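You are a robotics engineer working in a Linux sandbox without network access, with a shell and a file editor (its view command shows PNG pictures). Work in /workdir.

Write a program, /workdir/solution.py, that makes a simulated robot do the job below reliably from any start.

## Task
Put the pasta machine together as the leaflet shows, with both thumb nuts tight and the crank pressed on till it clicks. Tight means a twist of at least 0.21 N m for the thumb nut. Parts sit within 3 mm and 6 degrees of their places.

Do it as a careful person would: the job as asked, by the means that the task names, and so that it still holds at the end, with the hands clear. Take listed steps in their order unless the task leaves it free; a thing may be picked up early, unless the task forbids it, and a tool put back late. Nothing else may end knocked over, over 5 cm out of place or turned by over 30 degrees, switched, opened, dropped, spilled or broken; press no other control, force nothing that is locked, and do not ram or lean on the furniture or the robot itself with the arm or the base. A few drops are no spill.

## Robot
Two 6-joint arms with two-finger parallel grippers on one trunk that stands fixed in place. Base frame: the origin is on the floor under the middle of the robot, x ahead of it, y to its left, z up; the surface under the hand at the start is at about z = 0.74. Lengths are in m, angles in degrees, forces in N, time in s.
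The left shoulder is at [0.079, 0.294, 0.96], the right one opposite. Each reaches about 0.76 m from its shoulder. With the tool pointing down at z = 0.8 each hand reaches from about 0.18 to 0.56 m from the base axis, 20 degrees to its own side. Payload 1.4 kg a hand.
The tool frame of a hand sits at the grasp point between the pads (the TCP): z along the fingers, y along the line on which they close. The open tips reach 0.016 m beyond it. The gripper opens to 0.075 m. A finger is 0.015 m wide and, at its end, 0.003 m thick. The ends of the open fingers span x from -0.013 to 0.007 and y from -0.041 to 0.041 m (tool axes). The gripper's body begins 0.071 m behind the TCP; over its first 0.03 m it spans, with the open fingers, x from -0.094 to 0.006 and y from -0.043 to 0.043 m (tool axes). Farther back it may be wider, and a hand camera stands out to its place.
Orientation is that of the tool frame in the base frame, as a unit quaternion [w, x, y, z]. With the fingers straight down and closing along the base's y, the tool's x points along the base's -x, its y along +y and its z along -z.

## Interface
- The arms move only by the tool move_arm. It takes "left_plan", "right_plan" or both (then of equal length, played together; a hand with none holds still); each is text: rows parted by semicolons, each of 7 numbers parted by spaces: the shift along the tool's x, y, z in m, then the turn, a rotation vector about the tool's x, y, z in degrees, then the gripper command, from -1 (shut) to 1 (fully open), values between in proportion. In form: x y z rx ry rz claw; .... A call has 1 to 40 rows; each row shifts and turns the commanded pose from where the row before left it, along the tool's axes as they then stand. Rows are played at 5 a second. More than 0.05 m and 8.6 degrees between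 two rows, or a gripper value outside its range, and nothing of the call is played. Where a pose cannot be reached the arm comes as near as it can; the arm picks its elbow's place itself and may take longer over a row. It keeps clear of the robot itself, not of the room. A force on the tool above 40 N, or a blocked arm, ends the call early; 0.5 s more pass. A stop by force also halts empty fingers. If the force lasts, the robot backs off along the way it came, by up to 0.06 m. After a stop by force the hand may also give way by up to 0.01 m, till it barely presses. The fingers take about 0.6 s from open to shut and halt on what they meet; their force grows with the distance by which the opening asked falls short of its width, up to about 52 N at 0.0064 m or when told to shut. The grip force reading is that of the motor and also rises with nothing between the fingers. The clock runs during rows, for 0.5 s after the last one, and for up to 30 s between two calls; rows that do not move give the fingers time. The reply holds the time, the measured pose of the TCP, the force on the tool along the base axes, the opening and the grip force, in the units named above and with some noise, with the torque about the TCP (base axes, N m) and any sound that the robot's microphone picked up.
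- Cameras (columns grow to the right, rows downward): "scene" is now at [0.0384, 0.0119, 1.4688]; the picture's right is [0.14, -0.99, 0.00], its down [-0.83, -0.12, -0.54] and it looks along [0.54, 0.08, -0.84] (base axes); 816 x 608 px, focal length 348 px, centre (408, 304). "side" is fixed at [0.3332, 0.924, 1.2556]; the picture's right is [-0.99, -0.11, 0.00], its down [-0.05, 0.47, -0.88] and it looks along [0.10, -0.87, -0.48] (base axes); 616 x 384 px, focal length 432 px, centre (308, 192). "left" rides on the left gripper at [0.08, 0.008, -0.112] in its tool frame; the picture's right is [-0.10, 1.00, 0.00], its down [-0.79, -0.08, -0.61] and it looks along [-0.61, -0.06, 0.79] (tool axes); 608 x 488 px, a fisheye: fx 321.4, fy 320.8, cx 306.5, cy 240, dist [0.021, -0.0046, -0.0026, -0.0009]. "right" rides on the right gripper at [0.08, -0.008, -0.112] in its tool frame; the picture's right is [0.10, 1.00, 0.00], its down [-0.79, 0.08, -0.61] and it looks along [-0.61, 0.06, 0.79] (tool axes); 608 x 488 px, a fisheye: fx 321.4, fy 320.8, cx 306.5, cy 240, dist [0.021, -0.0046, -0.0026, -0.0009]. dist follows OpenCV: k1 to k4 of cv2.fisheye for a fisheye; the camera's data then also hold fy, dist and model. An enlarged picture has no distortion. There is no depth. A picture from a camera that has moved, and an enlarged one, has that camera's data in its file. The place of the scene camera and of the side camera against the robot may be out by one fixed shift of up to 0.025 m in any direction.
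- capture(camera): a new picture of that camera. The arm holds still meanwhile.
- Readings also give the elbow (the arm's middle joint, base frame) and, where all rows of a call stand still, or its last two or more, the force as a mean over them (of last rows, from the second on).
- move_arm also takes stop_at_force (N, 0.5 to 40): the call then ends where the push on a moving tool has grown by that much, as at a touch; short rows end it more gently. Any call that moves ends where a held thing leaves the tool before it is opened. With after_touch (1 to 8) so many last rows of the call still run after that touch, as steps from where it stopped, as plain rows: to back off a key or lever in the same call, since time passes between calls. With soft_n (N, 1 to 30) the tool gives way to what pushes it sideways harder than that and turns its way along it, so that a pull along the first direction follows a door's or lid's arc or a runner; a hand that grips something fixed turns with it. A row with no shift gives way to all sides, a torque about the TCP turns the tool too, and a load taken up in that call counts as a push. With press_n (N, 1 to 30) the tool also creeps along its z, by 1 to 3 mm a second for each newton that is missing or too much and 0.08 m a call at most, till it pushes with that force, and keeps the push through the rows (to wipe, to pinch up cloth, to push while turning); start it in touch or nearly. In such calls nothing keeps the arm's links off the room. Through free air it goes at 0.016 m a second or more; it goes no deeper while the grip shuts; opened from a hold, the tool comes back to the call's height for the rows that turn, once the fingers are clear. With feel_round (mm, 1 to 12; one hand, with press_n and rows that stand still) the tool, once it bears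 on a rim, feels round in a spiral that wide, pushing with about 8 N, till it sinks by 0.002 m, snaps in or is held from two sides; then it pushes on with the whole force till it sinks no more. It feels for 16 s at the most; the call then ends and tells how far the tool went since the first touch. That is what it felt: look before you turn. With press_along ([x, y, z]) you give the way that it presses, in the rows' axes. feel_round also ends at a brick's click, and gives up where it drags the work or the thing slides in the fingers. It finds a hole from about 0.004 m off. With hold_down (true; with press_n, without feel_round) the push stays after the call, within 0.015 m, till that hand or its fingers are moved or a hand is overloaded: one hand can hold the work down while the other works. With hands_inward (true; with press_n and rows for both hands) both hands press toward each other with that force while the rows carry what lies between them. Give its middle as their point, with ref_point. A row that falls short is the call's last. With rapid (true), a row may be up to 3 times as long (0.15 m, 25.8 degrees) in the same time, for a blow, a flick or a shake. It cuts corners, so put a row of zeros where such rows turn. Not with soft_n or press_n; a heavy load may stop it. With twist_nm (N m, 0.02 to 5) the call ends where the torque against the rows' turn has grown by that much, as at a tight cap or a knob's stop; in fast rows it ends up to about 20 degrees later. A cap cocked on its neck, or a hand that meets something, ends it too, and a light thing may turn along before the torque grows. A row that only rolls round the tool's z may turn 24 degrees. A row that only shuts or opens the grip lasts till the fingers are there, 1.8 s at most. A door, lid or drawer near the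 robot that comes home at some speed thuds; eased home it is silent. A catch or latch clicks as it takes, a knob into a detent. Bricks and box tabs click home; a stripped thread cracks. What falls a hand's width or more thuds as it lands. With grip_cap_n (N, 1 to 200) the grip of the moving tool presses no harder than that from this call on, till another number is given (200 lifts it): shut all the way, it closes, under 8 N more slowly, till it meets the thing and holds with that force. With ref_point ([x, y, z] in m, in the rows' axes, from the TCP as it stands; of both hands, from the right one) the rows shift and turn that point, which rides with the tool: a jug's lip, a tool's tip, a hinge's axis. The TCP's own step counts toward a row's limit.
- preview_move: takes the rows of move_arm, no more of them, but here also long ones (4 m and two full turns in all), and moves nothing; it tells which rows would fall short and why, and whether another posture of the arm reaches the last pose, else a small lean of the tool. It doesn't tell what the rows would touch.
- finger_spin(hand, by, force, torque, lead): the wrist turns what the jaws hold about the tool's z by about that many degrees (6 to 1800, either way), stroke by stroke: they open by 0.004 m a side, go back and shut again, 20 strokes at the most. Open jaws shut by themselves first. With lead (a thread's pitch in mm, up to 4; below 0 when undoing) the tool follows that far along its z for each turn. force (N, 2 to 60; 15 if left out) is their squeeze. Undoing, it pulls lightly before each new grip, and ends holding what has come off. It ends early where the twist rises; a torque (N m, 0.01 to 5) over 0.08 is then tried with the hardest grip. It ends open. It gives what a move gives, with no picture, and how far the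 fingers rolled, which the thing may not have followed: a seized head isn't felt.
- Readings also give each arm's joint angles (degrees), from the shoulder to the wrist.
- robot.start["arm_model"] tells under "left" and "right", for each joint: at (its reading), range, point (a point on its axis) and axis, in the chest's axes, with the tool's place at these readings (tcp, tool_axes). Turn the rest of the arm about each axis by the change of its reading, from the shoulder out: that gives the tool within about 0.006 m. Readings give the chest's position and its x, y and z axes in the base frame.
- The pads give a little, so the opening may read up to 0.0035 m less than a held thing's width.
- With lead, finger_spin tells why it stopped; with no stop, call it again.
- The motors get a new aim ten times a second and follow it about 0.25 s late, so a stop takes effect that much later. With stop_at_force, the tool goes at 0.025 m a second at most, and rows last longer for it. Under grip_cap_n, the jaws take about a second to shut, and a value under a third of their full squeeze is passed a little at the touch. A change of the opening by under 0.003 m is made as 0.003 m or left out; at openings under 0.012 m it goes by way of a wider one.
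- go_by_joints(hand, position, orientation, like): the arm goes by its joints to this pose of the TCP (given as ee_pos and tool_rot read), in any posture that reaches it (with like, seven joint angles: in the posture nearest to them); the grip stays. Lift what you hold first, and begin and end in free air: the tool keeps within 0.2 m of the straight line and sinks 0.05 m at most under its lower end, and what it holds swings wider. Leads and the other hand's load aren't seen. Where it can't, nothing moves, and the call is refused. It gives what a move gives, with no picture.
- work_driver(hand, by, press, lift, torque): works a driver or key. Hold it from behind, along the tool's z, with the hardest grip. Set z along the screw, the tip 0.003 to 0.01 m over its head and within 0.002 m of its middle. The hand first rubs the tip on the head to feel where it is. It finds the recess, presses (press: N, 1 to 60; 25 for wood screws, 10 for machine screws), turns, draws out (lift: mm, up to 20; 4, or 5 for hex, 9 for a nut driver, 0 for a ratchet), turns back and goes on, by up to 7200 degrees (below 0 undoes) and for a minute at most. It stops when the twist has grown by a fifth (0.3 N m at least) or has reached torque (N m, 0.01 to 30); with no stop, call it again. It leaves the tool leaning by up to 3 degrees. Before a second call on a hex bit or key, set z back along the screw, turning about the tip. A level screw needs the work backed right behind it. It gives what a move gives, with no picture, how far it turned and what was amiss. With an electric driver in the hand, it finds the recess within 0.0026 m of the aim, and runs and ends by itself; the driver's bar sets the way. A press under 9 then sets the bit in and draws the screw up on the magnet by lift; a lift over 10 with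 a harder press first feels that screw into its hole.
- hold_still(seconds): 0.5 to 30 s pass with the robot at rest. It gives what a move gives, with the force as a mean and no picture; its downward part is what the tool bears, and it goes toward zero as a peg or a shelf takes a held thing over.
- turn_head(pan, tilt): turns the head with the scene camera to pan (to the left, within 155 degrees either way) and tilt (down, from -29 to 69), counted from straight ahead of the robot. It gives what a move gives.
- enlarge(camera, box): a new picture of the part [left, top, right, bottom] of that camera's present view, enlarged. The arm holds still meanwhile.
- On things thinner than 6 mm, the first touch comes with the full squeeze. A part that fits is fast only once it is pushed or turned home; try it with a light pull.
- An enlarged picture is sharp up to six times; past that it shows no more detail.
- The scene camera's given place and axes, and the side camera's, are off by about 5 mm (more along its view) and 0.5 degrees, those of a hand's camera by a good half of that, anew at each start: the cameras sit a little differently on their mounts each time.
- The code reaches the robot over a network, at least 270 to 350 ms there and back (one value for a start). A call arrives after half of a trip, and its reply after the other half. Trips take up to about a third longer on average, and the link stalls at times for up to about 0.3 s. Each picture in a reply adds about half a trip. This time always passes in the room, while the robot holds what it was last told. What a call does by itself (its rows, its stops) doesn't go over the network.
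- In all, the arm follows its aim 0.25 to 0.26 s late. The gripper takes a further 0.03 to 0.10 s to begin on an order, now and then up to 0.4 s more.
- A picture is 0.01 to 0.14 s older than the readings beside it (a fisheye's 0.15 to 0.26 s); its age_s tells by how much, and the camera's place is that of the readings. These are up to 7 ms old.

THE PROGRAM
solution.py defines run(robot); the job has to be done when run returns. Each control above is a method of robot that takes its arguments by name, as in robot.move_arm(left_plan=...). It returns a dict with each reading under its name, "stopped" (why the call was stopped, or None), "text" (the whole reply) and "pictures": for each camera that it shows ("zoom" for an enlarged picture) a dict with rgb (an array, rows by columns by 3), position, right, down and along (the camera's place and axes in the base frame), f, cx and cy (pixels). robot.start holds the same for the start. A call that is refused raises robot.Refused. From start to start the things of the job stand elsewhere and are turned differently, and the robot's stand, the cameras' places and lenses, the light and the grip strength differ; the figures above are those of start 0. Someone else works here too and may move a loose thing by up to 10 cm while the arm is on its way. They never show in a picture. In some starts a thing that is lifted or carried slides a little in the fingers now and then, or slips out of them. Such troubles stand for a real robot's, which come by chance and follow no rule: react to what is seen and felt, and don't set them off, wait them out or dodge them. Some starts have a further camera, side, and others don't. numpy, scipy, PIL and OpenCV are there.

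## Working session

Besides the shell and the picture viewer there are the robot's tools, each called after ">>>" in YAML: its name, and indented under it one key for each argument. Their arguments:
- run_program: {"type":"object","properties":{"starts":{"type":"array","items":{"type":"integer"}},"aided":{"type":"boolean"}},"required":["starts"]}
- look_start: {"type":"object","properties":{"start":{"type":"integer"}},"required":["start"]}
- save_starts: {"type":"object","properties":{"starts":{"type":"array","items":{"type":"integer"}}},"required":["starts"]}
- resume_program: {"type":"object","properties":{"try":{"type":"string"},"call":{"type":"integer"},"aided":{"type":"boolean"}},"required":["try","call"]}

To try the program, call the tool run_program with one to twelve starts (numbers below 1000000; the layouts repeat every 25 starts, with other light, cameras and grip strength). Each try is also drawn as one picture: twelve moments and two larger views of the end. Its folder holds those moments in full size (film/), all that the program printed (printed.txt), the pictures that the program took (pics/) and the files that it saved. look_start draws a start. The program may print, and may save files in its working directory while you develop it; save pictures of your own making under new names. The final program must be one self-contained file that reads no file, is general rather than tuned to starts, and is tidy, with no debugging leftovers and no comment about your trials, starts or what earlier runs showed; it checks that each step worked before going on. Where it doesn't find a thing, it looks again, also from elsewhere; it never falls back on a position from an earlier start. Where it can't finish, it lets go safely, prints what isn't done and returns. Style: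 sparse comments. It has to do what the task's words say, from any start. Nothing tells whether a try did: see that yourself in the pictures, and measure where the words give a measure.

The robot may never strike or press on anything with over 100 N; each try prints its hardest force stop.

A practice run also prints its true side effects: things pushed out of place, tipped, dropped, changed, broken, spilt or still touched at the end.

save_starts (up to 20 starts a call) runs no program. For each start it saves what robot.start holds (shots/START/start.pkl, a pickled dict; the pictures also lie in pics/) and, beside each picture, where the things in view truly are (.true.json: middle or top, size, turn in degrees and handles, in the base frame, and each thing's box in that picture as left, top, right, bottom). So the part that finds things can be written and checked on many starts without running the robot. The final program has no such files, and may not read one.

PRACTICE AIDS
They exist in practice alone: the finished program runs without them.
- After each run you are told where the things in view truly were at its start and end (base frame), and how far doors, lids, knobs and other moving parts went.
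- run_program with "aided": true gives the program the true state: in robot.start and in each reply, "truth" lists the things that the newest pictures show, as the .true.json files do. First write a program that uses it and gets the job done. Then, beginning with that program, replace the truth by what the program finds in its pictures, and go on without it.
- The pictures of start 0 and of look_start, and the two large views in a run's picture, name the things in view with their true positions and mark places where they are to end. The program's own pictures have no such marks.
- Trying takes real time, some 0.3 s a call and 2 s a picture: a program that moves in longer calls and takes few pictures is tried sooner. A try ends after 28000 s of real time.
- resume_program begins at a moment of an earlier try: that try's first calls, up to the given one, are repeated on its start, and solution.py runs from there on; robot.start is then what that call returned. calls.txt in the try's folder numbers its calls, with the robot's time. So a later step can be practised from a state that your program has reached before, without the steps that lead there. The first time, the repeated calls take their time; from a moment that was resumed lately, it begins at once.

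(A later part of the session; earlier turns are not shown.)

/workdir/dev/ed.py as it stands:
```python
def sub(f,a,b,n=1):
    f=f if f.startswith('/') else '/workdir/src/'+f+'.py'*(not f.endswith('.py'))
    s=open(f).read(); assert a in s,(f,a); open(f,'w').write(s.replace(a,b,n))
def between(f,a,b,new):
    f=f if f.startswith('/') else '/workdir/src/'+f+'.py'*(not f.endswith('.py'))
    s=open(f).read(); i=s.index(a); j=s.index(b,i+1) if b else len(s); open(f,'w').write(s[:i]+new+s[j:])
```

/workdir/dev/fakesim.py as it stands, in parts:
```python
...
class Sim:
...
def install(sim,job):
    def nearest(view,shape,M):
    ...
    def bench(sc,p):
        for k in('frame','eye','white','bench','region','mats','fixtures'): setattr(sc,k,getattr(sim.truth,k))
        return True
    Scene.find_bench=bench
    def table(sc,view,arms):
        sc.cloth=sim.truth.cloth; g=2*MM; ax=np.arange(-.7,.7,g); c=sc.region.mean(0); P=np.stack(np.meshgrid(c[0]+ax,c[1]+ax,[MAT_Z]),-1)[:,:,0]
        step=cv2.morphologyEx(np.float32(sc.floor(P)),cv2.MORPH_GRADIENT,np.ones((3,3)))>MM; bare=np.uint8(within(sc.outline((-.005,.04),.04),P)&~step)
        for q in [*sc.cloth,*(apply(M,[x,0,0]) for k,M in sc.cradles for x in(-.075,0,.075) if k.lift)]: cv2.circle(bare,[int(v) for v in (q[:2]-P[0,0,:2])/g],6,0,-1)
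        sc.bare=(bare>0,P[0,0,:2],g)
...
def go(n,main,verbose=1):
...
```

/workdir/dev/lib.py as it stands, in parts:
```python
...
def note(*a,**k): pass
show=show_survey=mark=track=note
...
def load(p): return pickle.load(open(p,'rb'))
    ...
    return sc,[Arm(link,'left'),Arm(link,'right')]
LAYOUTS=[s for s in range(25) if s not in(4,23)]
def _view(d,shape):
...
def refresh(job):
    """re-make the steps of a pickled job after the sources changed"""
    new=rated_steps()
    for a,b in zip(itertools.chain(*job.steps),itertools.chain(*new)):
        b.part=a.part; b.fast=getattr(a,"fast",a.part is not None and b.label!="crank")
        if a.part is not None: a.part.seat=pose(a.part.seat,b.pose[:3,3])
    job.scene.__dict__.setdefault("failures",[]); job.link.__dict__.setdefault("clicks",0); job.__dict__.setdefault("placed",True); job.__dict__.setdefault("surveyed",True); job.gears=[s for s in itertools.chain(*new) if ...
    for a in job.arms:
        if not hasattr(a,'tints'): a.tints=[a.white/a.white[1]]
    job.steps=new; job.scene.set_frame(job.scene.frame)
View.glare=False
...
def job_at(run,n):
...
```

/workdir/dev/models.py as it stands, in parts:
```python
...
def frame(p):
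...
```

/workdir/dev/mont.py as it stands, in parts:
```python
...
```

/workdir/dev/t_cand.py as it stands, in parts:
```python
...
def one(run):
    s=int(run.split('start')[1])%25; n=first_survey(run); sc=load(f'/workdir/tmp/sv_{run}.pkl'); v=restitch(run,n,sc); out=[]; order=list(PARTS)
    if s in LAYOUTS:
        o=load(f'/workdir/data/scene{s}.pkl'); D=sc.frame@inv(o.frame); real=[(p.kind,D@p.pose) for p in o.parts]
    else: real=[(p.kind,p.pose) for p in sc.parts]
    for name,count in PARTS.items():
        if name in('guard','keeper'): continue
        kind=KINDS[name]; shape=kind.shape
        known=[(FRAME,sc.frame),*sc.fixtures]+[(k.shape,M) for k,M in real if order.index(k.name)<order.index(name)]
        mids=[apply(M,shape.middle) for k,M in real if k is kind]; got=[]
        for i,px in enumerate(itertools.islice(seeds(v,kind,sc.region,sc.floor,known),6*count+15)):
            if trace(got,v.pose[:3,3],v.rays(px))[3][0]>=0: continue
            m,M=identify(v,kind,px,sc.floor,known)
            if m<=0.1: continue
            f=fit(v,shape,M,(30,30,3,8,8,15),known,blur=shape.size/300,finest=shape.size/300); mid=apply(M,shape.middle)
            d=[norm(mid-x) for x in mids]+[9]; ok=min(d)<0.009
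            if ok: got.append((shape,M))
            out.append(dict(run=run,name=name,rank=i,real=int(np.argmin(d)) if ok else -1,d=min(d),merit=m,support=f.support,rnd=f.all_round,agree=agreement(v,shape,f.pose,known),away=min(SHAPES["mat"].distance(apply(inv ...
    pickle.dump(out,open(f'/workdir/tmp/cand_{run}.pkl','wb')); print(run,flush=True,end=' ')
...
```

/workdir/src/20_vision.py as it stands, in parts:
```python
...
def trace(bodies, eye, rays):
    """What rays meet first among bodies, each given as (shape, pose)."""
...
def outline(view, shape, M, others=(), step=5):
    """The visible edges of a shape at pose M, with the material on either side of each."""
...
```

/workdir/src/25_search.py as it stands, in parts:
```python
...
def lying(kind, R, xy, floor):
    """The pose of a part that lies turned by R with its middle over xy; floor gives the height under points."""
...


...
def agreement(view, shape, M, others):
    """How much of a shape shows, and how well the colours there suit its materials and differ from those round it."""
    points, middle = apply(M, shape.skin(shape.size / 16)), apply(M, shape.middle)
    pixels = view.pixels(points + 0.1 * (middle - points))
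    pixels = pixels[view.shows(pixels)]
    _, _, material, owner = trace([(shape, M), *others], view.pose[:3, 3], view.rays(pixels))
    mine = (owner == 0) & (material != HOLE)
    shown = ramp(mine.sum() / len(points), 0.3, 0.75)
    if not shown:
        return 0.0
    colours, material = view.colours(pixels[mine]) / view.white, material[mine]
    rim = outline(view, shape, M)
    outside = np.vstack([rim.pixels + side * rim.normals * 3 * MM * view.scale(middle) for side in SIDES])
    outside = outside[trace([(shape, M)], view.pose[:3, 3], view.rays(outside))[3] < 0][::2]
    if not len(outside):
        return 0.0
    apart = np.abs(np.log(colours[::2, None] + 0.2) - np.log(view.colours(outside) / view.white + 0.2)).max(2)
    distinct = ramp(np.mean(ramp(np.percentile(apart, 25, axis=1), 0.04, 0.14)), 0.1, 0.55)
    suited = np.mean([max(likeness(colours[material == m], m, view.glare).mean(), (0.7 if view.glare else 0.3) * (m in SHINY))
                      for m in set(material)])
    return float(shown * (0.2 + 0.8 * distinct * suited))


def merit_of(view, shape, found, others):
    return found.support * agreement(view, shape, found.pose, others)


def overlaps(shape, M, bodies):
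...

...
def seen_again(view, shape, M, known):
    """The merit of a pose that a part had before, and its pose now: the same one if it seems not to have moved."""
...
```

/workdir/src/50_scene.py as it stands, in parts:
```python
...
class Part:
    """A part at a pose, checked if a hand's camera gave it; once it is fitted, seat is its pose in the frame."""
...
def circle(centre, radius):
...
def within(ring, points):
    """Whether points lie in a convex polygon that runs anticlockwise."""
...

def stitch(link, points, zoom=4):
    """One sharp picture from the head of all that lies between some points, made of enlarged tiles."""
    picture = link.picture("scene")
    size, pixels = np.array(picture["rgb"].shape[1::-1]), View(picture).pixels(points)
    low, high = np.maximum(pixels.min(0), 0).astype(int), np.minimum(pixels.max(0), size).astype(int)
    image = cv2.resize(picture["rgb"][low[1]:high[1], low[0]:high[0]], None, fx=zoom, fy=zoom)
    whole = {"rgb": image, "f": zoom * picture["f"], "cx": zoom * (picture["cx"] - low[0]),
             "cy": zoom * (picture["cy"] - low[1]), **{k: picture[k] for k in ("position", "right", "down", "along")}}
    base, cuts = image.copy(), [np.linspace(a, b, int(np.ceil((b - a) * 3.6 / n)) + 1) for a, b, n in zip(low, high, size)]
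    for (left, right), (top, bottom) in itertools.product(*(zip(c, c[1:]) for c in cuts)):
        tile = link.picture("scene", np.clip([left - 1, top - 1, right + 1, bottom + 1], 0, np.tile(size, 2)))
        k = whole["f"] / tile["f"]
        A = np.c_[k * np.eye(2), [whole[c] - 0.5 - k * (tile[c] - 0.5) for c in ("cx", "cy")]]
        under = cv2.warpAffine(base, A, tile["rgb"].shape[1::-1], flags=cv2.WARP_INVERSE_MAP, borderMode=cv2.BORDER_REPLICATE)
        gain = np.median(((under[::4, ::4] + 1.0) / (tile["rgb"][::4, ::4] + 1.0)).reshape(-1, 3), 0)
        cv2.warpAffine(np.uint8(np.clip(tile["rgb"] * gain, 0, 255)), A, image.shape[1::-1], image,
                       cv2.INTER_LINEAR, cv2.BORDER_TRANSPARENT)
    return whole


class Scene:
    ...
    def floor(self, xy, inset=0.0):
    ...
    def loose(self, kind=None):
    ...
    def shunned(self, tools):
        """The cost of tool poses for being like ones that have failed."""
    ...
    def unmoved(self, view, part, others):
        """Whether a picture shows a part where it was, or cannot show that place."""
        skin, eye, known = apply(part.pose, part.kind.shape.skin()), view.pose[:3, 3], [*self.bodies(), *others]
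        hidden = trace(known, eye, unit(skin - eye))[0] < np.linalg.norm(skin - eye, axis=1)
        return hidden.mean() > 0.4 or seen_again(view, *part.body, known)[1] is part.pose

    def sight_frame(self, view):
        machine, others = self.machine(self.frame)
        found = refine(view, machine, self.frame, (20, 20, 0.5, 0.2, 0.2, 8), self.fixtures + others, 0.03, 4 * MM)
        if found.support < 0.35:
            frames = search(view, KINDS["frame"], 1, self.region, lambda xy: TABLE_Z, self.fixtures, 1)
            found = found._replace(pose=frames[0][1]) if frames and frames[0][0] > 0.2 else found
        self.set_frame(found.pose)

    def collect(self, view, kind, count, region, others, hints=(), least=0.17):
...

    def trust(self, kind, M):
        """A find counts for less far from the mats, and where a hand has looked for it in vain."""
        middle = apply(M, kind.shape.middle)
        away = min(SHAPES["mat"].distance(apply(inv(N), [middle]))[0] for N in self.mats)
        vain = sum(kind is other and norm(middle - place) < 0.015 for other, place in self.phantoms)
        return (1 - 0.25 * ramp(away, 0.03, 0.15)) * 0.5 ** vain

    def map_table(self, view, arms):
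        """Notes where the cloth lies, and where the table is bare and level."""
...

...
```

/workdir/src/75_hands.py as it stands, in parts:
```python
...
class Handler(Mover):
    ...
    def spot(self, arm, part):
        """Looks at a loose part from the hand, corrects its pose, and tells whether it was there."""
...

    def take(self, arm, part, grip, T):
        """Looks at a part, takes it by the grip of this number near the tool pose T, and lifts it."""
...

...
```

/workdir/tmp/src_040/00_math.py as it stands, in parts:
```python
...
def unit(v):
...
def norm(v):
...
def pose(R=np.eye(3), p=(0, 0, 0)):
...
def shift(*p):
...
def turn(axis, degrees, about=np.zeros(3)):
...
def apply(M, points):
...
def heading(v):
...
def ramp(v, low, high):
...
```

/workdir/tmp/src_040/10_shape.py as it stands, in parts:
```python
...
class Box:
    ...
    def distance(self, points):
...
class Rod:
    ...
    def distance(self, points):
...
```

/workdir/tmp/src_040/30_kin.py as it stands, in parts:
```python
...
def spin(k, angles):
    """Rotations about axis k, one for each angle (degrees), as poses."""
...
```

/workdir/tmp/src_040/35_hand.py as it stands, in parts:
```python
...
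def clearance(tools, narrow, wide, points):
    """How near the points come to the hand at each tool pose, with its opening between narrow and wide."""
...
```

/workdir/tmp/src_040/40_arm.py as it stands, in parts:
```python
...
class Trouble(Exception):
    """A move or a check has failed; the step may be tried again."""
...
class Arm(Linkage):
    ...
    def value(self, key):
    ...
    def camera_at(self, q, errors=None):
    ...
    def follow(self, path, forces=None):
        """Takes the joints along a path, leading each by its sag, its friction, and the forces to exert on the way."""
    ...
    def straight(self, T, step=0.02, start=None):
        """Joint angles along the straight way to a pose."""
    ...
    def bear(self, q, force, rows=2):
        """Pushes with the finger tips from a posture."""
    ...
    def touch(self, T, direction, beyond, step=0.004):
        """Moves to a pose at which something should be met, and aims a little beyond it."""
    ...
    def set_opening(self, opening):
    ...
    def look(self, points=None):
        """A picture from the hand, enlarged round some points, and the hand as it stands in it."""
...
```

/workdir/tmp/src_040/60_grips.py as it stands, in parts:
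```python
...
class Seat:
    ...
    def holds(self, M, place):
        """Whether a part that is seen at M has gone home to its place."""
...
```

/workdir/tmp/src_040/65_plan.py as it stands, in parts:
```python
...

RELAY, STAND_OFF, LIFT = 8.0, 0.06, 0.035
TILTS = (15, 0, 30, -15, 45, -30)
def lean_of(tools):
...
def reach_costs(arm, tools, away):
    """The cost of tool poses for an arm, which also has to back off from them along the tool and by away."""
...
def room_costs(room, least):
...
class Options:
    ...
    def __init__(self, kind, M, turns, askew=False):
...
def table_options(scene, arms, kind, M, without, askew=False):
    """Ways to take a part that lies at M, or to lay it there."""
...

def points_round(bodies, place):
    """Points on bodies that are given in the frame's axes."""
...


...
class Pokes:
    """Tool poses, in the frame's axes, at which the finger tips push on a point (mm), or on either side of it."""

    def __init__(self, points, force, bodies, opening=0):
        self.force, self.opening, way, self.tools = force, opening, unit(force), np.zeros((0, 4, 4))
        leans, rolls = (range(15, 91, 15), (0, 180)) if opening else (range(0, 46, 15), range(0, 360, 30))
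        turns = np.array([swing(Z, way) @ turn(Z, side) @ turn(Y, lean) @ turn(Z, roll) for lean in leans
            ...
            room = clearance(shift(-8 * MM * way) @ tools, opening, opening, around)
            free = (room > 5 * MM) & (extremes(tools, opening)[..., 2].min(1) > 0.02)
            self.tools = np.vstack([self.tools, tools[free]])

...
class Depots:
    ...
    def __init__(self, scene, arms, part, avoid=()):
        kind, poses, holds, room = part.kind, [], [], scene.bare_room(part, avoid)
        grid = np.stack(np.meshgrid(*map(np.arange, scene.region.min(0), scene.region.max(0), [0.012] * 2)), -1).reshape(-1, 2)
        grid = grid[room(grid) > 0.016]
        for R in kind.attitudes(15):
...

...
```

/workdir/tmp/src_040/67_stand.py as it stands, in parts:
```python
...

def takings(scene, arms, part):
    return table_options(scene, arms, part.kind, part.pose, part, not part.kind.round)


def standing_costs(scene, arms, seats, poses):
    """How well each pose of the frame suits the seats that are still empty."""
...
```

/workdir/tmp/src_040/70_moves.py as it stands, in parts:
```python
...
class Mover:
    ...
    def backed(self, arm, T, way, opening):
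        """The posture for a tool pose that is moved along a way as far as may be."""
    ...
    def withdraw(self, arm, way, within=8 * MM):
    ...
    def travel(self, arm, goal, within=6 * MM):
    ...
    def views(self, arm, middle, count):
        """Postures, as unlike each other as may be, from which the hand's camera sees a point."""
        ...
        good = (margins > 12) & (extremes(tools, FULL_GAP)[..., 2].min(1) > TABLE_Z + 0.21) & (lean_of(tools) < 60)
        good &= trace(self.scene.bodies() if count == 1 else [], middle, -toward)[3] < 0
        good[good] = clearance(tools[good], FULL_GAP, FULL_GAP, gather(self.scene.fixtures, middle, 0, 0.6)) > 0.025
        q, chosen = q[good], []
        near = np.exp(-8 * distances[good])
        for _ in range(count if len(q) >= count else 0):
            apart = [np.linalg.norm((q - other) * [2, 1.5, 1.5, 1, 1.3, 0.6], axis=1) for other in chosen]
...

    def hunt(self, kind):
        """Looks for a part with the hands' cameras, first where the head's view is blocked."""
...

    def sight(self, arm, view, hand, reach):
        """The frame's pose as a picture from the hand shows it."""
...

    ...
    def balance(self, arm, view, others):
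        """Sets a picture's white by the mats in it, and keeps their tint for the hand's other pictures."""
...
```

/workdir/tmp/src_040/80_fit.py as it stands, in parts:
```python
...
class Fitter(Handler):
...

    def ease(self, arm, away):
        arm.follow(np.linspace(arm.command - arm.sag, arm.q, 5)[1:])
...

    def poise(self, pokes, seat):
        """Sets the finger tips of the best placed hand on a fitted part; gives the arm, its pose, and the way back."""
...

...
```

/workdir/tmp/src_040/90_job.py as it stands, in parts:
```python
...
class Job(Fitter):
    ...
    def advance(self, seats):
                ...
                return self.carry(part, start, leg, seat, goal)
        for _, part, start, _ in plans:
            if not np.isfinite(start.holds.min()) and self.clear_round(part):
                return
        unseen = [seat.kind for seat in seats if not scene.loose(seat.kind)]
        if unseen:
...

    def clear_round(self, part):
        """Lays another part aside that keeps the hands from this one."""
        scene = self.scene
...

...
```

```bash
cd /workdir; cat > /tmp/a.py <<'E'
from ed import *
# scene helpers
sub('50_scene','''def stitch(link''','''def in_sight(bodies, eye, points):
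    return trace(bodies, eye, unit(points - eye))[0] > np.linalg.norm(points - eye, axis=1)


def grid_over(points, step):
    """The points of a level grid over the extent of some others."""
    return np.stack(np.meshgrid(*map(np.arange, points.min(0)[:2], points.max(0)[:2], [step] * 2)), -1).reshape(-1, 2)


def stitch(link''')
between('50_scene','''        skin, eye, known = apply(part.pose''','''    def sight_frame''','''        known = [*self.bodies(), *others]
        shown = in_sight(known, view.pose[:3, 3], apply(part.pose, part.kind.shape.skin()))
        return shown.mean() < 0.6 or seen_again(view, *part.body, known)[1] is part.pose

''')
between('50_scene','''    def trust(self, kind, M):''','''    def map_table(''','''    def off_mats(self, points):
        return np.min([SHAPES["mat"].distance(apply(inv(M), points)) for M in self.mats], 0)

    def trust(self, kind, M):
        """A find counts for less far from the mats, and where a hand has looked for it in vain."""
        middle = apply(M, kind.shape.middle)
        vain = sum(kind is other and norm(middle - place) < 0.015 for other, place in self.phantoms)
        return (1 - 0.25 * ramp(self.off_mats([middle])[0], 0.03, 0.15)) * 0.5 ** vain

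''')
sub('65_plan','''        grid = np.stack(np.meshgrid(*map(np.arange, scene.region.min(0), scene.region.max(0), [0.012] * 2)), -1).reshape(-1, 2)
''','''        grid = grid_over(scene.region, 0.012)
''')
# views, vantage
sub('70_moves','''        good &= trace(self.scene.bodies() if count == 1 else [], middle, -toward)[3] < 0
''','')
sub('70_moves','for _ in range(count if len(q) >= count else 0):','for _ in range(min(count, len(q))):')
between('70_moves','''    def hunt(self, kind):''','''    def sight(self''','''    def vantage(self, points, needs):
        """Takes a hand to where its camera best sees some points; gives the arm, and which of them it sees."""
        middle = np.average(points, 0, needs)
        for arm in sorted(self.arms, key=lambda arm: norm(arm.base - middle)):
            postures = self.views(arm, middle, 12)
            if postures:
                seen = [in_sight(self.scene.bodies(), arm.camera_at(q)[:3, 3], points) for q in postures]
                best = int(np.argmax(seen @ needs * np.r_[1.1, np.ones(len(seen) - 1)]))
                arm.claw = 1.0
                self.travel(arm, postures[best], 0.02)
                return arm, seen[best]
        return None, np.ones(len(points), bool)

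''')
sub('75_hands','''    def take(self, arm, part, grip, T):''','''    def examine(self, part):
        """Takes a close look at a loose part from where it is best seen."""
        points = apply(part.pose, part.kind.shape.corners) * (1, 1, 0) + (0, 0, part.middle[2])
        arm, _ = self.vantage(points + 3 * MM * unit(points - part.middle), np.ones(len(points)))
        if arm is None:
            part.checked = True
        elif not (self.spot(arm, part) and part.checked):
            raise Trouble(f"the {part.kind.name} is not where it was seen")

    def hunt(self, kind):
        """Looks for a part with the hands' cameras, first where the head's view is blocked."""
        scene, doubtful = self.scene, []
        cells = grid_over(scene.region, 0.025)
        cells = np.c_[cells, scene.floor(cells) + 0.01][within(scene.region, cells)]
        cells = cells[in_sight(scene.bodies(), np.r_[scene.region.mean(0), 9], cells)]
        needs = (1.06 - in_sight(scene.bodies(), scene.eye[:3, 3], cells)) * np.exp(-18 * scene.off_mats(cells))
        near, scene.phantoms = np.linalg.norm(cells[:, None] - cells, axis=2) < 0.13, []
        for _ in range(30):
            patch = np.flatnonzero(near[np.argmax(near @ needs)])
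            arm, seen = self.vantage(cells[patch], needs[patch])
            needs[patch] *= np.where(seen, 0.01, 0.3)
            if arm is None:
                continue
            view, hand = arm.look(cells[patch])
            self.balance(arm, view, [hand, *scene.bodies()])
            found = scene.collect(view, kind, 1, circle(cells[patch].mean(0), 0.15), [hand], least=0.7 * kind.least)
            show("hunt", view, [part.body for part in found], [hand], kind.name, cells[patch].mean(0), [part.merit for part in found])  #dev
            for part in found:
                there = self.spot(arm, part)
                if part.checked:
                    return
                scene.parts.remove(part)
                doubtful += [part] * there
        if not doubtful:
            raise Trouble(f"no {kind.name} was found")
        scene.parts.append(max(doubtful, key=lambda part: part.merit))

    def rake(self, arm, part, T, stroke):
        """Drags a part along the table with the shut finger tips on its top."""
        self.scene.failures.append(T)
        arm.set_opening(0)
        self.travel(arm, self.backed(arm, T, 0.04 * Z, 0), 3 * MM)
        arm.go(shift(0.01 * Z) @ T, 1.5 * MM)
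        arm.touch(T, -Z, 3 * MM)
        start = arm.pose
        arm.bear(arm.q, -RAKING * Z)
        path = arm.straight(shift(stroke) @ start, 5 * MM, start)
        stopped = arm.follow(path, [[(RAKING * (0.4 * unit(stroke) - Z), TIP)]] * len(path))
        note("raked", stopped, (start - T)[:3, 3] / MM, stroke / MM, (arm.pose - start)[:3, 3] / MM, arm.value("ft_force"))  #dev
        part.pose = shift((arm.pose - start)[:3, 3] * (1, 1, 0)) @ part.pose
        self.ease(arm, Z)
        self.examine(part)

    def ease(self, arm, away):
        arm.follow(np.linspace(arm.command - arm.sag, arm.q, 5)[1:])
        self.withdraw(arm, 0.035 * away)

    def take(self, arm, part, grip, T):''')
between('80_fit','''    def ease(self''','''    def poise(''','')
# pokes
sub('65_plan','''    def __init__(self, points, force, bodies, opening=0):''','''    def __init__(self, points, force, bodies, opening=0, steepest=45, lowest=0.02):''')
sub('65_plan','(range(0, 46, 15), range(0, 360, 30))','(range(0, steepest + 1, 15), range(0, 360, 30))')
sub('65_plan','''.min(1) > 0.02)
            self.tools''','''.min(1) > lowest)
            self.tools''')
sub('65_plan','RELAY, STAND_OFF, LIFT = 8.0, 0.06, 0.035','RELAY, STAND_OFF, LIFT, RAKING = 8.0, 0.06, 0.035, 6.0')
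between('67_stand','''def takings(scene''','''def standing_costs''','')
sub('65_plan','''def points_round(''','''def takings(scene, arms, part):
    return table_options(scene, arms, part.kind, part.pose, part, not part.kind.round)


def points_round(''')
open('/workdir/src/65_plan.py','a').write('''

def level_tops(part):
    """Points well inside the level faces that a part turns upward."""
    shape, eye = part.kind.shape, part.middle + 9 * Z
    xy = grid_over(apply(part.pose, shape.corners), shape.size / 14)
    rays = unit(np.c_[xy, np.full(len(xy), part.middle[2])] + 3.5 * MM * np.array([0 * X, X, -X, Y, -Y])[:, None] - eye)
    depths, normals = (np.array(a) for a in zip(*(trace([part.body], eye, r)[:2] for r in rays)))
    level = (np.abs(normals[..., 2]).min(0) > 0.9) & (np.ptp(np.minimum(depths, 20), axis=0) < 3 * MM) & (depths[0] < 20)
    return eye + rays[0, level] * depths[0, level, None]


def best_rake(scene, arms, part):
    """The cheapest way to drag a part to where it can be taken: the arm, its tool pose and the stroke."""
    tops, best, table = level_tops(part), (np.inf, None), shift(TABLE_Z * Z)
    tops = tops[::len(tops) // 16 + 1]
    bodies = [(shape, inv(table) @ M) for shape, M in scene.bodies()]
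    tools = table @ Pokes((tops - TABLE_Z * Z) / MM, -RAKING * Z, bodies, 0, 60, 0.012).tools
    costs = np.array([reach_costs(arm, tools, 0.02 * Z) + scene.shunned(tools) for arm in arms]) + (lean_of(tools) / 40) ** 2
    reached = np.isfinite(costs).any(0)
    tools, costs = tools[reached], costs[:, reached]
    skin, points = apply(part.pose, part.kind.shape.skin()), scene.points(part.middle, part, near=0.15)
    levers = (tools @ np.r_[TIP, 1])[:, :3] - part.middle
    for way in spin(2, np.arange(0, 360, 22.5))[:, :3, 0] if len(tools) else ():
        room = part.kind.shape.distance(apply(inv(part.pose), points)).min(initial=1)
        for step in range(1, 9):
            stroke = 0.01 * step * way
            M = shift(stroke) @ part.pose
            if (part.kind.shape.distance(apply(inv(M), points)).min(initial=1) < min(room - 0.5 * MM, 3 * MM)
                    or (skin[:, 2] - scene.floor(skin + stroke)).min() < min((skin[:, 2] - scene.floor(skin)).min(), 0) - 3 * MM
                    or not within(scene.outline((0.04, 0.15), 0.15), part.middle + stroke)):
                break
            taking = table_options(scene, arms, part.kind, M, part, True).holds.min() if step in (1, 2, 3, 5, 8) else np.inf
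            if taking + step / 3 < best[0]:
                ends = shift(stroke) @ tools
                totals = costs + [reach_costs(arm, ends, 0.02 * Z) for arm in arms] + taking + step / 3
                totals += room_costs(clearance(ends, 0, 0, points), 4 * MM) + 40 * np.linalg.norm(np.cross(levers, way)[:, 2:], axis=1)
                side, i = np.unravel_index(totals.argmin(), totals.shape)
                best = min(best, (totals.min(), (arms[side], part, tools[i], stroke)), key=lambda entry: entry[0])
    return best[1]
''')
between('90_job','''        for _, part, start, _ in plans:
            if not np.isfinite''','''        unseen = ''','''        for _, part, _, _ in plans:
            if not part.checked:
                return self.examine(part)
        for _, part, start, _ in plans:
            if not np.isfinite(start.holds.min()) and self.free(part):
                return
''')
sub('90_job','''    def clear_round(self, part):
        """Lays another part aside that keeps the hands from this one."""''','''    def free(self, part):
        """Lays another part aside that keeps the hands from this one, or else drags this one within their reach."""''')
sub('90_job','''                    return True
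        return False
''','''                    return True
        raking = best_rake(scene, self.arms, part)
        if raking:
            self.rake(*raking)
        return bool(raking)
''')
E
./py /tmp/a.py; cat dev/fakesim.py | head -70; cat /tmp/bash_jobs.1000/5dad39431301/stdout | tail -1 | cut -c1-100; ls tmp/cand_* | wc -l
```

```text
"""kinematic stand-in for the robot with stubbed vision: catches logic errors offline. usage: fakesim.py layout main"""
import lib, traceback
from lib import *
cv2.setNumThreads(1); Linkage.STIFFNESS=Linkage.STIFFNESS*1e6; Arm.STICK=Arm.PLAY=0
class Sim:
    class Refused(Exception): pass
    def __init__(s,n):
        s.start=load(f'/workdir/shots/{n}/start.pkl'); s.truth=load(f'/workdir/data/scene{n}.pkl'); s.r={k:v for k,v in s.start.items() if k!='pictures'}
        s.L={h:Linkage(s.start,h) for h in('left','right')}; s.q={h:s.L[h].from_listed(s.start[h+'_joint angles']) for h in s.L}; s.held={}; s.gap={h:.075 for h in s.L}; s.n=0; s.t=0
        s.frame=Part(KINDS['frame'],s.truth.frame); s.things=[s.frame]+s.truth.parts; s.cmd={h:s.L[h].forward(s.q[h]) for h in s.L}; s.worst=[]
    def out(s,**k):
        s.n+=1
        for h,L in s.L.items():
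            T=L.forward(s.q[h]); a=np.zeros(7); a[L.LISTED]=s.q[h]*L.signs+L.zeros
            s.r.update({h+'_ee_pos':T[:3,3],h+'_tool_rot':np.roll(Rotation.from_matrix(T[:3,:3]).as_quat(),1),h+'_joint angles':a,h+'_finger_gap':s.gap[h]})
        return {**s.r,'stopped':None,'text':'','time':s.t,**k}
    def move_arm(s,**k):
        extra={}
        for h,L in s.L.items():
            rows=[np.array(r.split(),float) for r in k.get(h+'_plan','').split(';') if r.strip()]; assert len(rows)<=40; s.t+=.2*len(rows)+.4
            for r in rows:
                assert norm(r[:3])<=.05*(1+2*k.get('rapid',0)) and norm(r[3:6])<=8.6*(1+2*k.get('rapid',0)), r
                s.cmd[h]=s.cmd[h]@twist(np.r_[r[:3],np.radians(r[3:6])]); q,m=L.inverse(s.cmd[h])
                if m<-.5: extra['out of reach']=1; print('REACH',s.n,q); s.cmd[h]=L.forward(s.q[h]); break
                if 'stop_at_force' in k or 'press_n' in k or s.contact(h,q): continue
                s.q[h]=q; T=s.cmd[h]; want=(r[6]+1)/2*.075
                if h in s.held:
                    p,rel=s.held[h]; old=p.pose; p.pose=old if hasattr(p,"fixed") else T@rel
                    if p is s.frame:
                        p.pose=levelled(p.pose)
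                        for o in s.things[1:]:
                            if FRAME.bound.distance(apply(inv(old),[o.middle]))[0]<0: o.pose=p.pose@inv(old)@o.pose
                    if want>s.gap[h]+.001:
                        del s.held[h]; s.gap[h]=want; P=apply(p.pose,p.kind.shape.skin()); dz=(P[:,2]-s.truth.floor(P,.004)).min()
                        if p is not s.frame and dz<.002: p.pose=shift(0,0,-dz+p.kind.lift*(dz>0))@p.pose
                        if p.kind.name=='crank' and dz>.01: p.pose=pose(s.frame.pose,p.pose[:3,3])
                    continue
                for p in s.things[::-1] if want<s.gap[h] else ():
                    if p is not s.frame and not p.kind.round and p.kind.shape.bound.distance(apply(inv(p.pose),[apply(T,[0,0,.01])]))[0]<.004:
                        ax=[a for a in (*p.pose[:3,:3].T,*-p.pose[:3,:3].T)]; a=max(ax,key=lambda a:a@T[:3,1]); c=apply(T,[0,0,.01]); p.pose=shift(c)@swing(a,T[:3,1])@shift(-c)@p.pose
                    P=apply(inv(T)@p.pose,p.kind.shape.skin(2*MM)); P=P[(np.abs(P[:,0])<.007)&(P[:,2]<.016)&(P[:,2]>-.02)&(np.abs(P[:,1])<s.gap[h]/2)]
                    if len(P) and np.ptp(P[:,1])>want: s.gap[h]=np.ptp(P[:,1])-.001; s.held[h]=(p,shift(0,-(P[:,1].max()+P[:,1].min())/2,0)@inv(T)@p.pose); break
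                else: s.gap[h]=want
        return s.out(**extra)
    def contact(s,h,q): return False
    def hold_still(s,seconds): s.t+=seconds; return s.out()
    def finger_spin(s,hand,**k): s.held.pop(hand,0); s.gap[hand]+=.008; return s.out(stopped='twist',text='the twist rose')
    def capture(s,camera): return s.out(pictures={camera:s.start['pictures'][camera]})
    def enlarge(s,camera,box): return s.out(pictures={'zoom':s.start['pictures'][camera]})
def install(sim,job):
    def nearest(view,shape,M):
        W=np.eye(4)
        for a in job.arms:
            if gap(view.pose,inv(a.pose)@a.camera_at(a.q))[0]<1e-4: W=inv(a.pose)
        c=[(norm(apply(W,p.middle)-apply(M,shape.middle)),i) for i,p in enumerate(sim.things) if p.kind.shape is shape or (p is sim.frame and shape.solids[0] is FRAME.solids[0])]; d,i=min(c); p=sim.things[i]
        return Fit(p.kind.nearest(W@p.pose,M),.8,90) if d<.02 else Fit(M,.1,9)
    lib.refine=lib.fit=lambda view,shape,M,*a,**k: nearest(view,shape,M)
    lib.agreement=lambda *a: .9
    def search(view,kind,count,region,floor,known,tilt=8,hints=()):
        return [(.8,p.pose) for p in sim.things if p.kind is kind and within(region,p.middle) and not overlaps(kind.shape,p.pose,known)]
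    lib.search=search; lib.stitch=lambda link,c: link.picture('scene')
    def bench(sc,p):
        for k in('frame','eye','white','bench','region','mats','fixtures'): setattr(sc,k,getattr(sim.truth,k))
        return True
    Scene.find_bench=bench
    def table(sc,view,arms):
        sc.cloth=sim.truth.cloth; g=2*MM; ax=np.arange(-.7,.7,g); c=sc.region.mean(0); P=np.stack(np.meshgrid(c[0]+ax,c[1]+ax,[MAT_Z]),-1)[:,:,0]
        step=cv2.morphologyEx(np.float32(sc.floor(P)),cv2.MORPH_GRADIENT,np.ones((3,3)))>MM; bare=np.uint8(within(sc.outline((-.005,.04),.04),P)&~step)
        for q in [*sc.cloth,*(apply(M,[x,0,0]) for k,M in sc.cradles for x in(-.075,0,.075) if k.lift)]: cv2.circle(bare,[int(v) for v in (q[:2]-P[0,0,:2])/g],6,0,-1)
        sc.bare=(bare>0,P[0,0,:2],g)
../src/25_search.py:73:    suited = np.mean([max(likeness(colours[material == m], m, view.glare).mea
22
```

```bash
cd /workdir; sed -n '71,$p' dev/fakesim.py; sleep 60; cat > /tmp/b.py <<'E'
from lib import *
C=[c for f in glob.glob('/workdir/tmp/cand_*.pkl') for c in load(f)]
def trust(c,a=0.25,lo=0.03,hi=0.15): return 1-a*ramp(c['away'],lo,hi)
F={'now':lambda c:c['support']*c['agree']*trust(c),'rnd':lambda c:c['rnd']*c['agree']*trust(c),'min':lambda c:min(c['rnd'],c['support'])*c['agree']*trust(c),
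 'geo':lambda c:np.sqrt(c['rnd']*c['support'])*c['agree']*trust(c),'rnd off':lambda c:c['rnd']*c['agree']*trust(c,.25,0.005,0.05)}
for name in PARTS:
    cs=[c for c in C if c['name']==name]
    if not cs: continue
    runs=sorted({c['run'] for c in cs}); miss=[]
    print(name)
    for k,f in F.items():
        ratios=[];re=[];ph=[]
        for r in runs:
            x=[c for c in cs if c['run']==r]; reals=[max([f(c) for c in x if c['real']==i]+[0]) for i in range(x[0]['count'])]
            p=max([f(c) for c in x if c['real']<0 and c['d']>0.02]+[0.01])
            if k=='now' and reals and min(reals)==0: miss.append(r[-7:])
            reals=[v for v in reals if v>0]
            if reals: ratios.append(min(reals)/p); re.append(min(reals)); ph.append(p)
        print('   %-8s'%k,'ratios',np.sort(ratios)[:6].round(2),'real min/med',np.round([min(re),np.median(re)],2),'phantom max/med',np.round([max(ph),np.median(ph)],2))
    print('   unseeded',miss,'worst rank',sorted(c['rank'] for c in cs if c['real']>=0)[-5:])
E
./py /tmp/b.py
```

```text
    Scene.map_table=table; Mover.balance=lambda *a:None
    Approach.thread=lambda s: s.advance((s.seat.stop,)) and None
    Arm.twist=lambda s: .5*-s.pose[2,2]
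    bear=Arm.bear
    def bear2(s,q,force,rows=2): job.link.clicks+=norm(force)>25; return bear(s,q,force,rows)
    Arm.bear=bear2
    adv=Approach.advance
    Approach.advance=lambda s,*legs,**k: adv(s,*[(max(l[0],s.seat.stop*(s.seat.kind.name=='crank')),*l[1:]) for l in legs],**k)
    low=Approach.lower
    def lower(s):
        p=sim.held[s.arm.name][0]; p.pose=sim.frame.pose@s.seat.pose; p.fixed=True; low(s)
    Approach.lower=lower
    tight=Fitter.tighten
    def tighten(s,seat):
        p=min(sim.things[1:],key=lambda p:norm(p.middle-seat.part.middle)); p.pose=sim.frame.pose@seat.pose; p.fixed=True; tight(s,seat)
    Fitter.tighten=tighten
def go(n,main,verbose=1):
    import harness
    sim=Sim(n); job=getattr(lib,'Job',Handler)(sim); install(sim,job); lib.show=lib.show_survey=lib.mark=lambda *a,**k:None
    log=open(f'/workdir/tmp/fake{n}.txt','w'); lib.note=lambda *a:(log.write(f'{sim.n} '+' '.join(map(harness.fmt,a))+'\n'),log.flush()); t=time.time()
    g=dict(vars(lib)); g['job']=job; g['sim']=sim
    try: exec(main,g)
    except Exception: print(n,traceback.format_exc()[-900:])
    job.link.robot=None; pickle.dump(job,open(f'/workdir/tmp/fake{n}.pkl','wb'))
    print(n,'calls',sim.n,'simtime',round(sim.t),'cpu',round(time.time()-t),'fitted',len(job.scene.fitted()),flush=True)
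def _go(n): go(n,sys.argv[2] if len(sys.argv)>2 else 'job.assemble()')
if __name__=='__main__':
    from multiprocessing import Pool
    Pool(2,maxtasksperchild=1).map(_go,eval(sys.argv[1]),1)
grooved roller
   now      ratios [1.54 1.73 1.76 1.77 1.85 1.86] real min/med [0.2  0.42] phantom max/med [0.25 0.2 ]
   rnd      ratios [1.97 1.98 2.   2.1  2.13 2.17] real min/med [0.28 0.45] phantom max/med [0.24 0.18]
   min      ratios [1.59 1.76 1.85 1.91 1.94 2.1 ] real min/med [0.2  0.42] phantom max/med [0.24 0.18]
   geo      ratios [1.74 1.85 1.93 1.98 2.12 2.12] real min/med [0.23 0.43] phantom max/med [0.24 0.18]
   rnd off  ratios [1.97 1.99 2.01 2.12 2.15 2.18] real min/med [0.25 0.42] phantom max/med [0.22 0.17]
   unseeded [] worst rank [25, 26, 26, 26, 26]
feed table
   now      ratios [1.86 1.89 1.95 1.97 2.21 2.31] real min/med [0.2  0.72] phantom max/med [0.38 0.12]
   rnd      ratios [2.12 2.52 2.6  2.95 3.11 3.49] real min/med [0.2  0.71] phantom max/med [0.27 0.11]
   min      ratios [2.12 2.51 2.6  2.95 3.09 3.48] real min/med [0.2  0.71] phantom max/med [0.27 0.11]
   geo      ratios [2.   2.32 2.34 2.46 2.46 2.91] real min/med [0.2  0.72] phantom max/med [0.32 0.12]
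   rnd off  ratios [2.14 2.53 2.83 3.16 3.23 3.49] real min/med [0.19 0.68] phantom max/med [0.26 0.1 ]
   unseeded [] worst rank [12, 14, 14, 17, 20]
drive roller
   now      ratios [1.74 1.78 1.85 1.93 1.97 2.  ] real min/med [0.37 0.46] phantom max/med [0.26 0.21]
   rnd      ratios [1.84 1.93 1.96 2.06 2.12 2.13] real min/med [0.34 0.46] phantom max/med [0.23 0.18]
   min      ratios [1.84 1.93 1.93 1.96 2.06 2.07] real min/med [0.34 0.45] phantom max/med [0.23 0.18]
   geo      ratios [1.83 1.84 1.98 2.02 2.03 2.1 ] real min/med [0.35 0.46] phantom max/med [0.24 0.2 ]
   rnd off  ratios [1.83 1.93 1.96 2.06 2.1  2.11] real min/med [0.31 0.42] phantom max/med [0.21 0.17]
   unseeded [] worst rank [20, 20, 20, 20, 20]
smooth roller
   now      ratios [0.86 1.03 1.09 1.12 1.38 1.5 ] real min/med [0.24 0.33] phantom max/med [0.34 0.16]
   rnd      ratios [1.56 1.63 1.7  1.89 1.94 2.27] real min/med [0.26 0.34] phantom max/med [0.23 0.12]
   min      ratios [1.38 1.56 1.7  1.75 1.83 2.13] real min/med [0.24 0.32] phantom max/med [0.22 0.11]
   geo      ratios [1.21 1.34 1.42 1.56 1.62 1.67] real min/med [0.25 0.32] phantom max/med [0.24 0.13]
   rnd off  ratios [1.52 1.64 1.8  1.86 1.87 2.44] real min/med [0.24 0.31] phantom max/med [0.22 0.11]
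   unseeded [] worst rank [3, 4, 4, 6, 8]
block
   now      ratios [1.66 2.69 2.94 3.64 4.4  4.65] real min/med [0.23 0.67] phantom max/med [0.14 0.11]
   rnd      ratios [1.69 2.84 3.06 3.6  4.3  4.69] real min/med [0.24 0.68] phantom max/med [0.15 0.11]
   min      ratios [1.66 2.83 3.06 3.64 4.34 4.8 ] real min/med [0.23 0.67] phantom max/med [0.14 0.11]
   geo      ratios [1.68 2.76 3.   3.65 4.35 4.78] real min/med [0.23 0.67] phantom max/med [0.14 0.11]
   rnd off  ratios [1.75 2.62 2.85 2.98 4.33 4.36] real min/med [0.22 0.62] phantom max/med [0.14 0.1 ]
   unseeded [] worst rank [34, 34, 35, 36, 37]
gear
   now      ratios [0.89 1.08 1.15 1.15 1.21 1.23] real min/med [0.15 0.31] phantom max/med [0.3  0.22]
   rnd      ratios [0.9  1.1  1.23 1.24 1.27 1.29] real min/med [0.15 0.31] phantom max/med [0.27 0.2 ]
   min      ratios [0.9  1.22 1.27 1.28 1.29 1.29] real min/med [0.15 0.3 ] phantom max/med [0.27 0.2 ]
   geo      ratios [0.9  1.16 1.18 1.25 1.26 1.26] real min/med [0.15 0.31] phantom max/med [0.28 0.2 ]
   rnd off  ratios [0.86 1.09 1.23 1.23 1.27 1.28] real min/med [0.14 0.29] phantom max/med [0.25 0.19]
   unseeded ['start42'] worst rank [23, 27, 32, 35, 37]
crank
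   now      ratios [0.92 1.33 1.45 1.63 1.63 1.7 ] real min/med [0.22 0.32] phantom max/med [0.26 0.15]
   rnd      ratios [1.17 1.36 1.48 1.7  1.74 1.96] real min/med [0.2  0.29] phantom max/med [0.2  0.12]
   min      ratios [1.17 1.48 1.49 1.7  1.96 2.05] real min/med [0.2  0.29] phantom max/med [0.2  0.12]
   geo      ratios [1.04 1.4  1.49 1.57 1.84 1.86] real min/med [0.21 0.31] phantom max/med [0.22 0.13]
   rnd off  ratios [1.18 1.37 1.47 1.79 2.02 2.12] real min/med [0.19 0.28] phantom max/med [0.19 0.11]
   unseeded [] worst rank [11, 12, 13, 17, 20]
nut
   now      ratios [1.16 1.17 1.19 1.27 1.38 1.48] real min/med [0.22 0.42] phantom max/med [0.36 0.2 ]
   rnd      ratios [0.95 1.4  1.44 1.47 1.52 1.56] real min/med [0.18 0.43] phantom max/med [0.3  0.18]
   min      ratios [0.95 1.39 1.4  1.47 1.52 1.68] real min/med [0.18 0.42] phantom max/med [0.3  0.18]
   geo      ratios [1.08 1.29 1.35 1.39 1.41 1.6 ] real min/med [0.21 0.43] phantom max/med [0.33 0.18]
   rnd off  ratios [0.8  1.38 1.65 1.7  1.77 1.83] real min/med [0.15 0.41] phantom max/med [0.25 0.16]
   unseeded [] worst rank [4, 6, 9, 9, 15]
```

```bash
cd /workdir; cat > /tmp/a.py <<'E'
from ed import *
sub('25_search','return found.support * agreement(','return found.all_round * agreement(')
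sub('25_search','(m in SHINY))','(m in (*SHINY, WOOD)))')
f='/workdir/dev/fakesim.py'
sub(f,"Fit(p.kind.nearest(W@p.pose,M),.8,90) if d<.02 else Fit(M,.1,9)","Fit(p.kind.nearest(W@p.pose,M),.8,90,.8) if d<.02 else Fit(M,.1,9,.1)")
sub(f,"tilt=8,hints=()):","tilt=8,hints=(),trust=None):")
sub(f,"and not overlaps(kind.shape,p.pose,known)]","and not overlaps(kind.shape,p.pose,known) and in_sight([STAND],view.pose[:3,3],apply(p.pose,kind.shape.skin())).mean()>.6]")
sub(f,"    tight=Fitter.tighten\n","""    rake=Handler.rake
    def rake2(s,arm,part,T,stroke):
        p=min(sim.things[1:],key=lambda p:norm(p.middle-part.middle)); p.pose=shift(stroke)@p.pose; lib.note('RAKE',part.kind.name,arm.name,lean_of(T),stroke); rake(s,arm,part,T,stroke)
    Handler.rake=rake2
    lib.identify=lambda *a,**k:(0,None)
    tight=Fitter.tighten
""")
from lib import *
for run,s in (('040_start54',4),('040_start73',23)):
    sc=load(f'/workdir/tmp/sv_{run}.pkl'); print(len(sc.parts),sc.bare is not None); pickle.dump(sc,open(f'/workdir/data/scene{s}.pkl','wb'))
for s in range(25):
    sc=load(f'/workdir/data/scene{s}.pkl')
    for p in sc.parts: p.checked=False
    if s==13:
        v,rec=seen('040_start63',848,'spot'); j=job_at('040_start63',0); print(rec.keys())
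        M=rec['items'][0][1] if 'items' in rec else None
        print([p.middle for p in sc.loose(KINDS['block'])],M)
    pickle.dump(sc,open(f'/workdir/data/scene{s}.pkl','wb'))
sub('/workdir/dev/lib.py',"LAYOUTS=[s for s in range(25) if s not in(4,23)]","LAYOUTS=list(range(25))")
sub('/workdir/dev/lib.py','''    job.steps=new;''','''    for p in job.scene.parts: p.__dict__.setdefault('checked',False)
    job.steps=new;''')
E
./py /tmp/a.py
```

```text
19 True
19 True
dict_keys(['pose', 'white', 'items', 'others', 'pic'])
[array([ 0.2451, -0.2965,  0.7626]), array([ 0.4182, -0.3812,  0.7637]), array([ 0.3269, -0.3123,  0.763 ])] [[-0.0205 -0.0156 -0.9997  0.1726]
 [ 0.0177 -0.9997  0.0153 -0.3353]
 [-0.9996 -0.0174  0.0207  0.7521]
 [ 0.      0.      0.      1.    ]]
```

```bash
cd /workdir; cat > /tmp/a.py <<'E'
from lib import *
sc=load('/workdir/data/scene13.pkl'); v,rec=seen('040_start63',848,'spot'); j=job_at('040_start63',0)
M=sc.frame@inv(j.scene.frame)@rec['items'][0][1]; k=KINDS['block']; M=lying(k,turn(Z,heading(M[:3,2])-180)@turn(Y,90)@turn(X,180),apply(M,k.shape.middle)[:2],sc.floor)
print(M, apply(M,k.shape.middle), j.scene.frame[:2,3], sc.frame[:2,3]); sc.parts.append(Part(k,M)); pickle.dump(sc,open('/workdir/data/scene13.pkl','wb'))
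E
./py /tmp/a.py; cd dev; timeout 550 python3 fakesim.py "[7,19,13,4,23,18]" "job.assemble(); job.retire()" | uniq -c; grep -h "RAKE\|raked" ../tmp/fake{7,19,13,4,23,18}.txt
```

```text
[[ 0.     -0.0337 -0.9994  0.1668]
 [-0.     -0.9994  0.0337 -0.3379]
 [-1.      0.     -0.      0.7496]
 [ 0.      0.      0.      1.    ]] [ 0.1691 -0.3379  0.7496] [ 0.3461 -0.0035] [ 0.3464 -0.0093]
     12 Setback: no way to fit the guard.
      1 7 calls 484 simtime 630 cpu 33 fitted 17
      1 19 calls 635 simtime 920 cpu 37 fitted 19
      1 Setback: no free way for the left arm.
      1 4 calls 583 simtime 772 cpu 38 fitted 19
     12 Setback: no way to fit the front gear side block.
      1 13 calls 324 simtime 416 cpu 44 fitted 11
      1 18 calls 596 simtime 832 cpu 39 fitted 19
     12 Setback: no way to fit the gear side nut.
      1 23 calls 396 simtime 527 cpu 54 fitted 14
352 RAKE keeper right 45.00 [-0.08 0.00 0.00]
358 raked None [-0.00 -0.01 -3.00] [-80.00 0.00 0.00] [-79.96 0.01 -0.00] [-0.50 0.90 -0.20]
```

```bash
cd /workdir; cat > /tmp/a.py <<'E'
from lib import *
for n,name in ((7,'guard'),(13,'block'),(23,'nut')):
    job=load(f'/workdir/tmp/fake{n}.pkl'); sc=job.scene; arms=job.arms
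    for part in sc.loose(KINDS[name]):
        print(n,name,part.middle,part.pose[2,:3].round(2),'takings',takings(sc,arms,part).holds.min(), 'radius',[norm((part.middle-a.base)[:2]).round(3) for a in arms])
        if name=='nut': continue
        tops=level_tops(part); print(' tops',len(tops), tops[:,2].min(initial=9),tops[:,2].max(initial=0)); table=shift(TABLE_Z*Z)
        tops = tops[::len(tops) // 16 + 1]
        bodies = [(shape, inv(table) @ M) for shape, M in sc.bodies()]
        tools = table @ Pokes((tops - TABLE_Z * Z) / MM, -RAKING * Z, bodies, 0, 60, 0.012).tools
        c=reach_costs(arms[1],tools,0.02*Z); print(' tools',len(tools),np.isfinite(c).sum(), np.unique(lean_of(tools[np.isfinite(c)]).round()))
        skin, points = apply(part.pose, part.kind.shape.skin()), sc.points(part.middle, part, near=0.15)
        print(' room',part.kind.shape.distance(apply(inv(part.pose), points)).min(initial=1),'floor',(skin[:, 2] - sc.floor(skin)).min(), sc.mats[0][:2,3],heading(sc.mats[0][:3,0]))
        for a in range(0,360,45):
            way=turn(Z,a)[:3,0]
            print('  ',a,[(round(1e3*part.kind.shape.distance(apply(inv(shift(way*d)@part.pose), points)).min(initial=1)),round(1e3*(skin[:,2]-sc.floor(skin+way*d)).min()),round(float(table_options(sc,arms,part.kind,shift(way*d)@part.pose,part,True).holds.min()),1)) for d in (.01,.02,.05,.08)])
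E
./py /tmp/a.py
```

```text
Traceback (most recent call last):
  File "/tmp/a.py", line 5, in <module>
    print(n,name,part.middle,part.pose[2,:3].round(2),'takings',takings(sc,arms,part).holds.min(), 'radius',[norm((part.middle-a.base)[:2]).round(3) for a in arms])
                                                                                                             ^^^^^^^^^^^^^^^^^^^^^^^^^^^^^^^^^^^^
AttributeError: 'float' object has no attribute 'round'
```

```bash
cd /workdir; sed -i 's/norm((part.middle-a.base)\[:2\]).round(3)/round(norm((part.middle-a.base)[:2]),3)/' /tmp/a.py; ./py /tmp/a.py
```

```text
7 guard [ 0.6936 -0.5961  0.7664] [-1.   -0.04  0.02] takings inf radius [1.097, 0.699]
 tops 0 9.0 0.0
 tools 0 0 []
 room 0.0036652107043856066 floor -0.0009325971958088486 [ 0.4715 -0.423 ] 0.9245251035776672
   0 [(11, -1, inf), (18, -1, inf), (19, -1, inf), (27, -1, inf)]
   45 [(14, -1, inf), (24, -1, inf), (54, -5, inf), (76, -1, inf)]
   90 [(11, -1, 9.9), (18, -1, 8.0), (39, -5, 7.4), (64, -5, 7.0)]
   135 [(4, -1, 8.7), (4, -1, 6.4), (10, -5, 5.8), (11, -10, 2.9)]
   180 [(-1, -1, 9.5), (-1, -1, 7.2), (1, -10, 5.1), (-1, -10, 4.5)]
   225 [(-1, -1, inf), (-1, -1, 11.2), (-1, -1, 9.7), (-2, -1, 8.9)]
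   270 [(-2, -1, inf), (-1, -1, inf), (-2, -1, inf), (-2, -1, inf)]
   315 [(4, -1, inf), (4, -1, inf), (1, -1, inf), (-2, -1, inf)]
13 block [ 0.1691 -0.3379  0.7496] [-1.  0. -0.] takings inf radius [0.647, 0.115]
 tops 0 9.0 0.0
 tools 0 0 []
 room 0.04479999999999301 floor 0.0 [ 0.3728 -0.2998] -1.3574973823003418
   0 [(45, 0, 1.3), (45, -5, 1.0), (56, -9, 6.0), (37, -9, 6.0)]
   45 [(45, 0, inf), (45, 0, 1.4), (49, -9, 1.6), (45, -9, 6.0)]
   90 [(45, 0, inf), (45, 0, inf), (45, 0, inf), (45, 0, inf)]
   135 [(45, 0, inf), (45, 0, inf), (45, 0, inf), (45, 0, inf)]
   180 [(45, 0, inf), (45, 0, inf), (45, 0, inf), (45, 0, inf)]
   225 [(45, 0, inf), (45, 0, inf), (45, 0, inf), (45, 0, inf)]
   270 [(45, 0, inf), (45, 0, inf), (45, 0, inf), (45, 0, inf)]
   315 [(45, 0, inf), (45, 0, 1.4), (49, -9, 6.0), (60, -9, 6.0)]
23 nut [ 0.1832 -0.5469  0.7539] [-0.    0.98  0.19] takings inf radius [0.856, 0.276]
23 nut [ 0.183  -0.5182  0.7537] [-0.    1.   -0.02] takings inf radius [0.827, 0.251]
```

```bash
cd /workdir; cat > /tmp/b.py <<'E'
from ed import *
between('65_plan','''    depths, normals = (np''','''def best_rake''','''    depths = np.minimum([trace([part.body], eye, group)[0] for group in rays], 20)
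    level = (np.ptp(depths, axis=0) < 2 * MM) & (depths[0] < 20)
    return eye + rays[0, level] * depths[0, level, None]


''')
E
./py /tmp/b.py; cd dev; timeout 560 python3 t_survey.py 040,039_start42,039_start37,039_start35,038_start27
```

```text
038_start27 2 19 39s gu49 gr26 fe86 ke55 dr45 sm27 bl74 ge31 cr38 nu45 []
039_start35 10 19 68s gu41 gr38 fe84 ke73 dr45 sm33 bl75 ge39 cr22 nu42 []
039_start37 12 19 51s gu55 gr37 fe88 ke68 dr43 sm29 bl68 ge30 cr26 nu52 []
039_start42 17 19 33s gu51 gr47 fe62 ke57 dr45 sm30 bl67 ge27 cr28 nu47 [('gear', 53)]
040_start50 0 19 36s gu61 gr48 fe67 ke34 dr50 sm37 bl50 ge31 cr31 nu50 []
040_start51 1 19 41s gu54 gr47 fe41 ke61 dr53 sm38 bl56 ge21 cr33 nu45 []
040_start55 5 19 49s gu50 gr45 fe85 ke62 dr45 sm29 bl67 ge34 cr31 nu36 []
040_start54 4 19 76s gu32 gr43 fe58 ke63 dr51 sm36 bl72 ge31 cr39 nu44 []
040_start68 18 19 49s gu52 gr44 fe94 ke55 dr48 sm34 bl73 ge31 cr29 nu26 []
040_start63 13 18 71s gu65 gr48 fe42 ke46 dr43 sm37 bl77 ge18 cr25 nu42 [('block', 79)]
040_start71 21 19 50s gu55 gr36 fe79 ke62 dr44 sm32 bl47 ge34 cr43 nu45 []
040_start73 23 19 64s gu69 gr46 fe39 ke66 dr38 sm28 bl31 ge20 cr24 nu19 [('nut', 28)]
```

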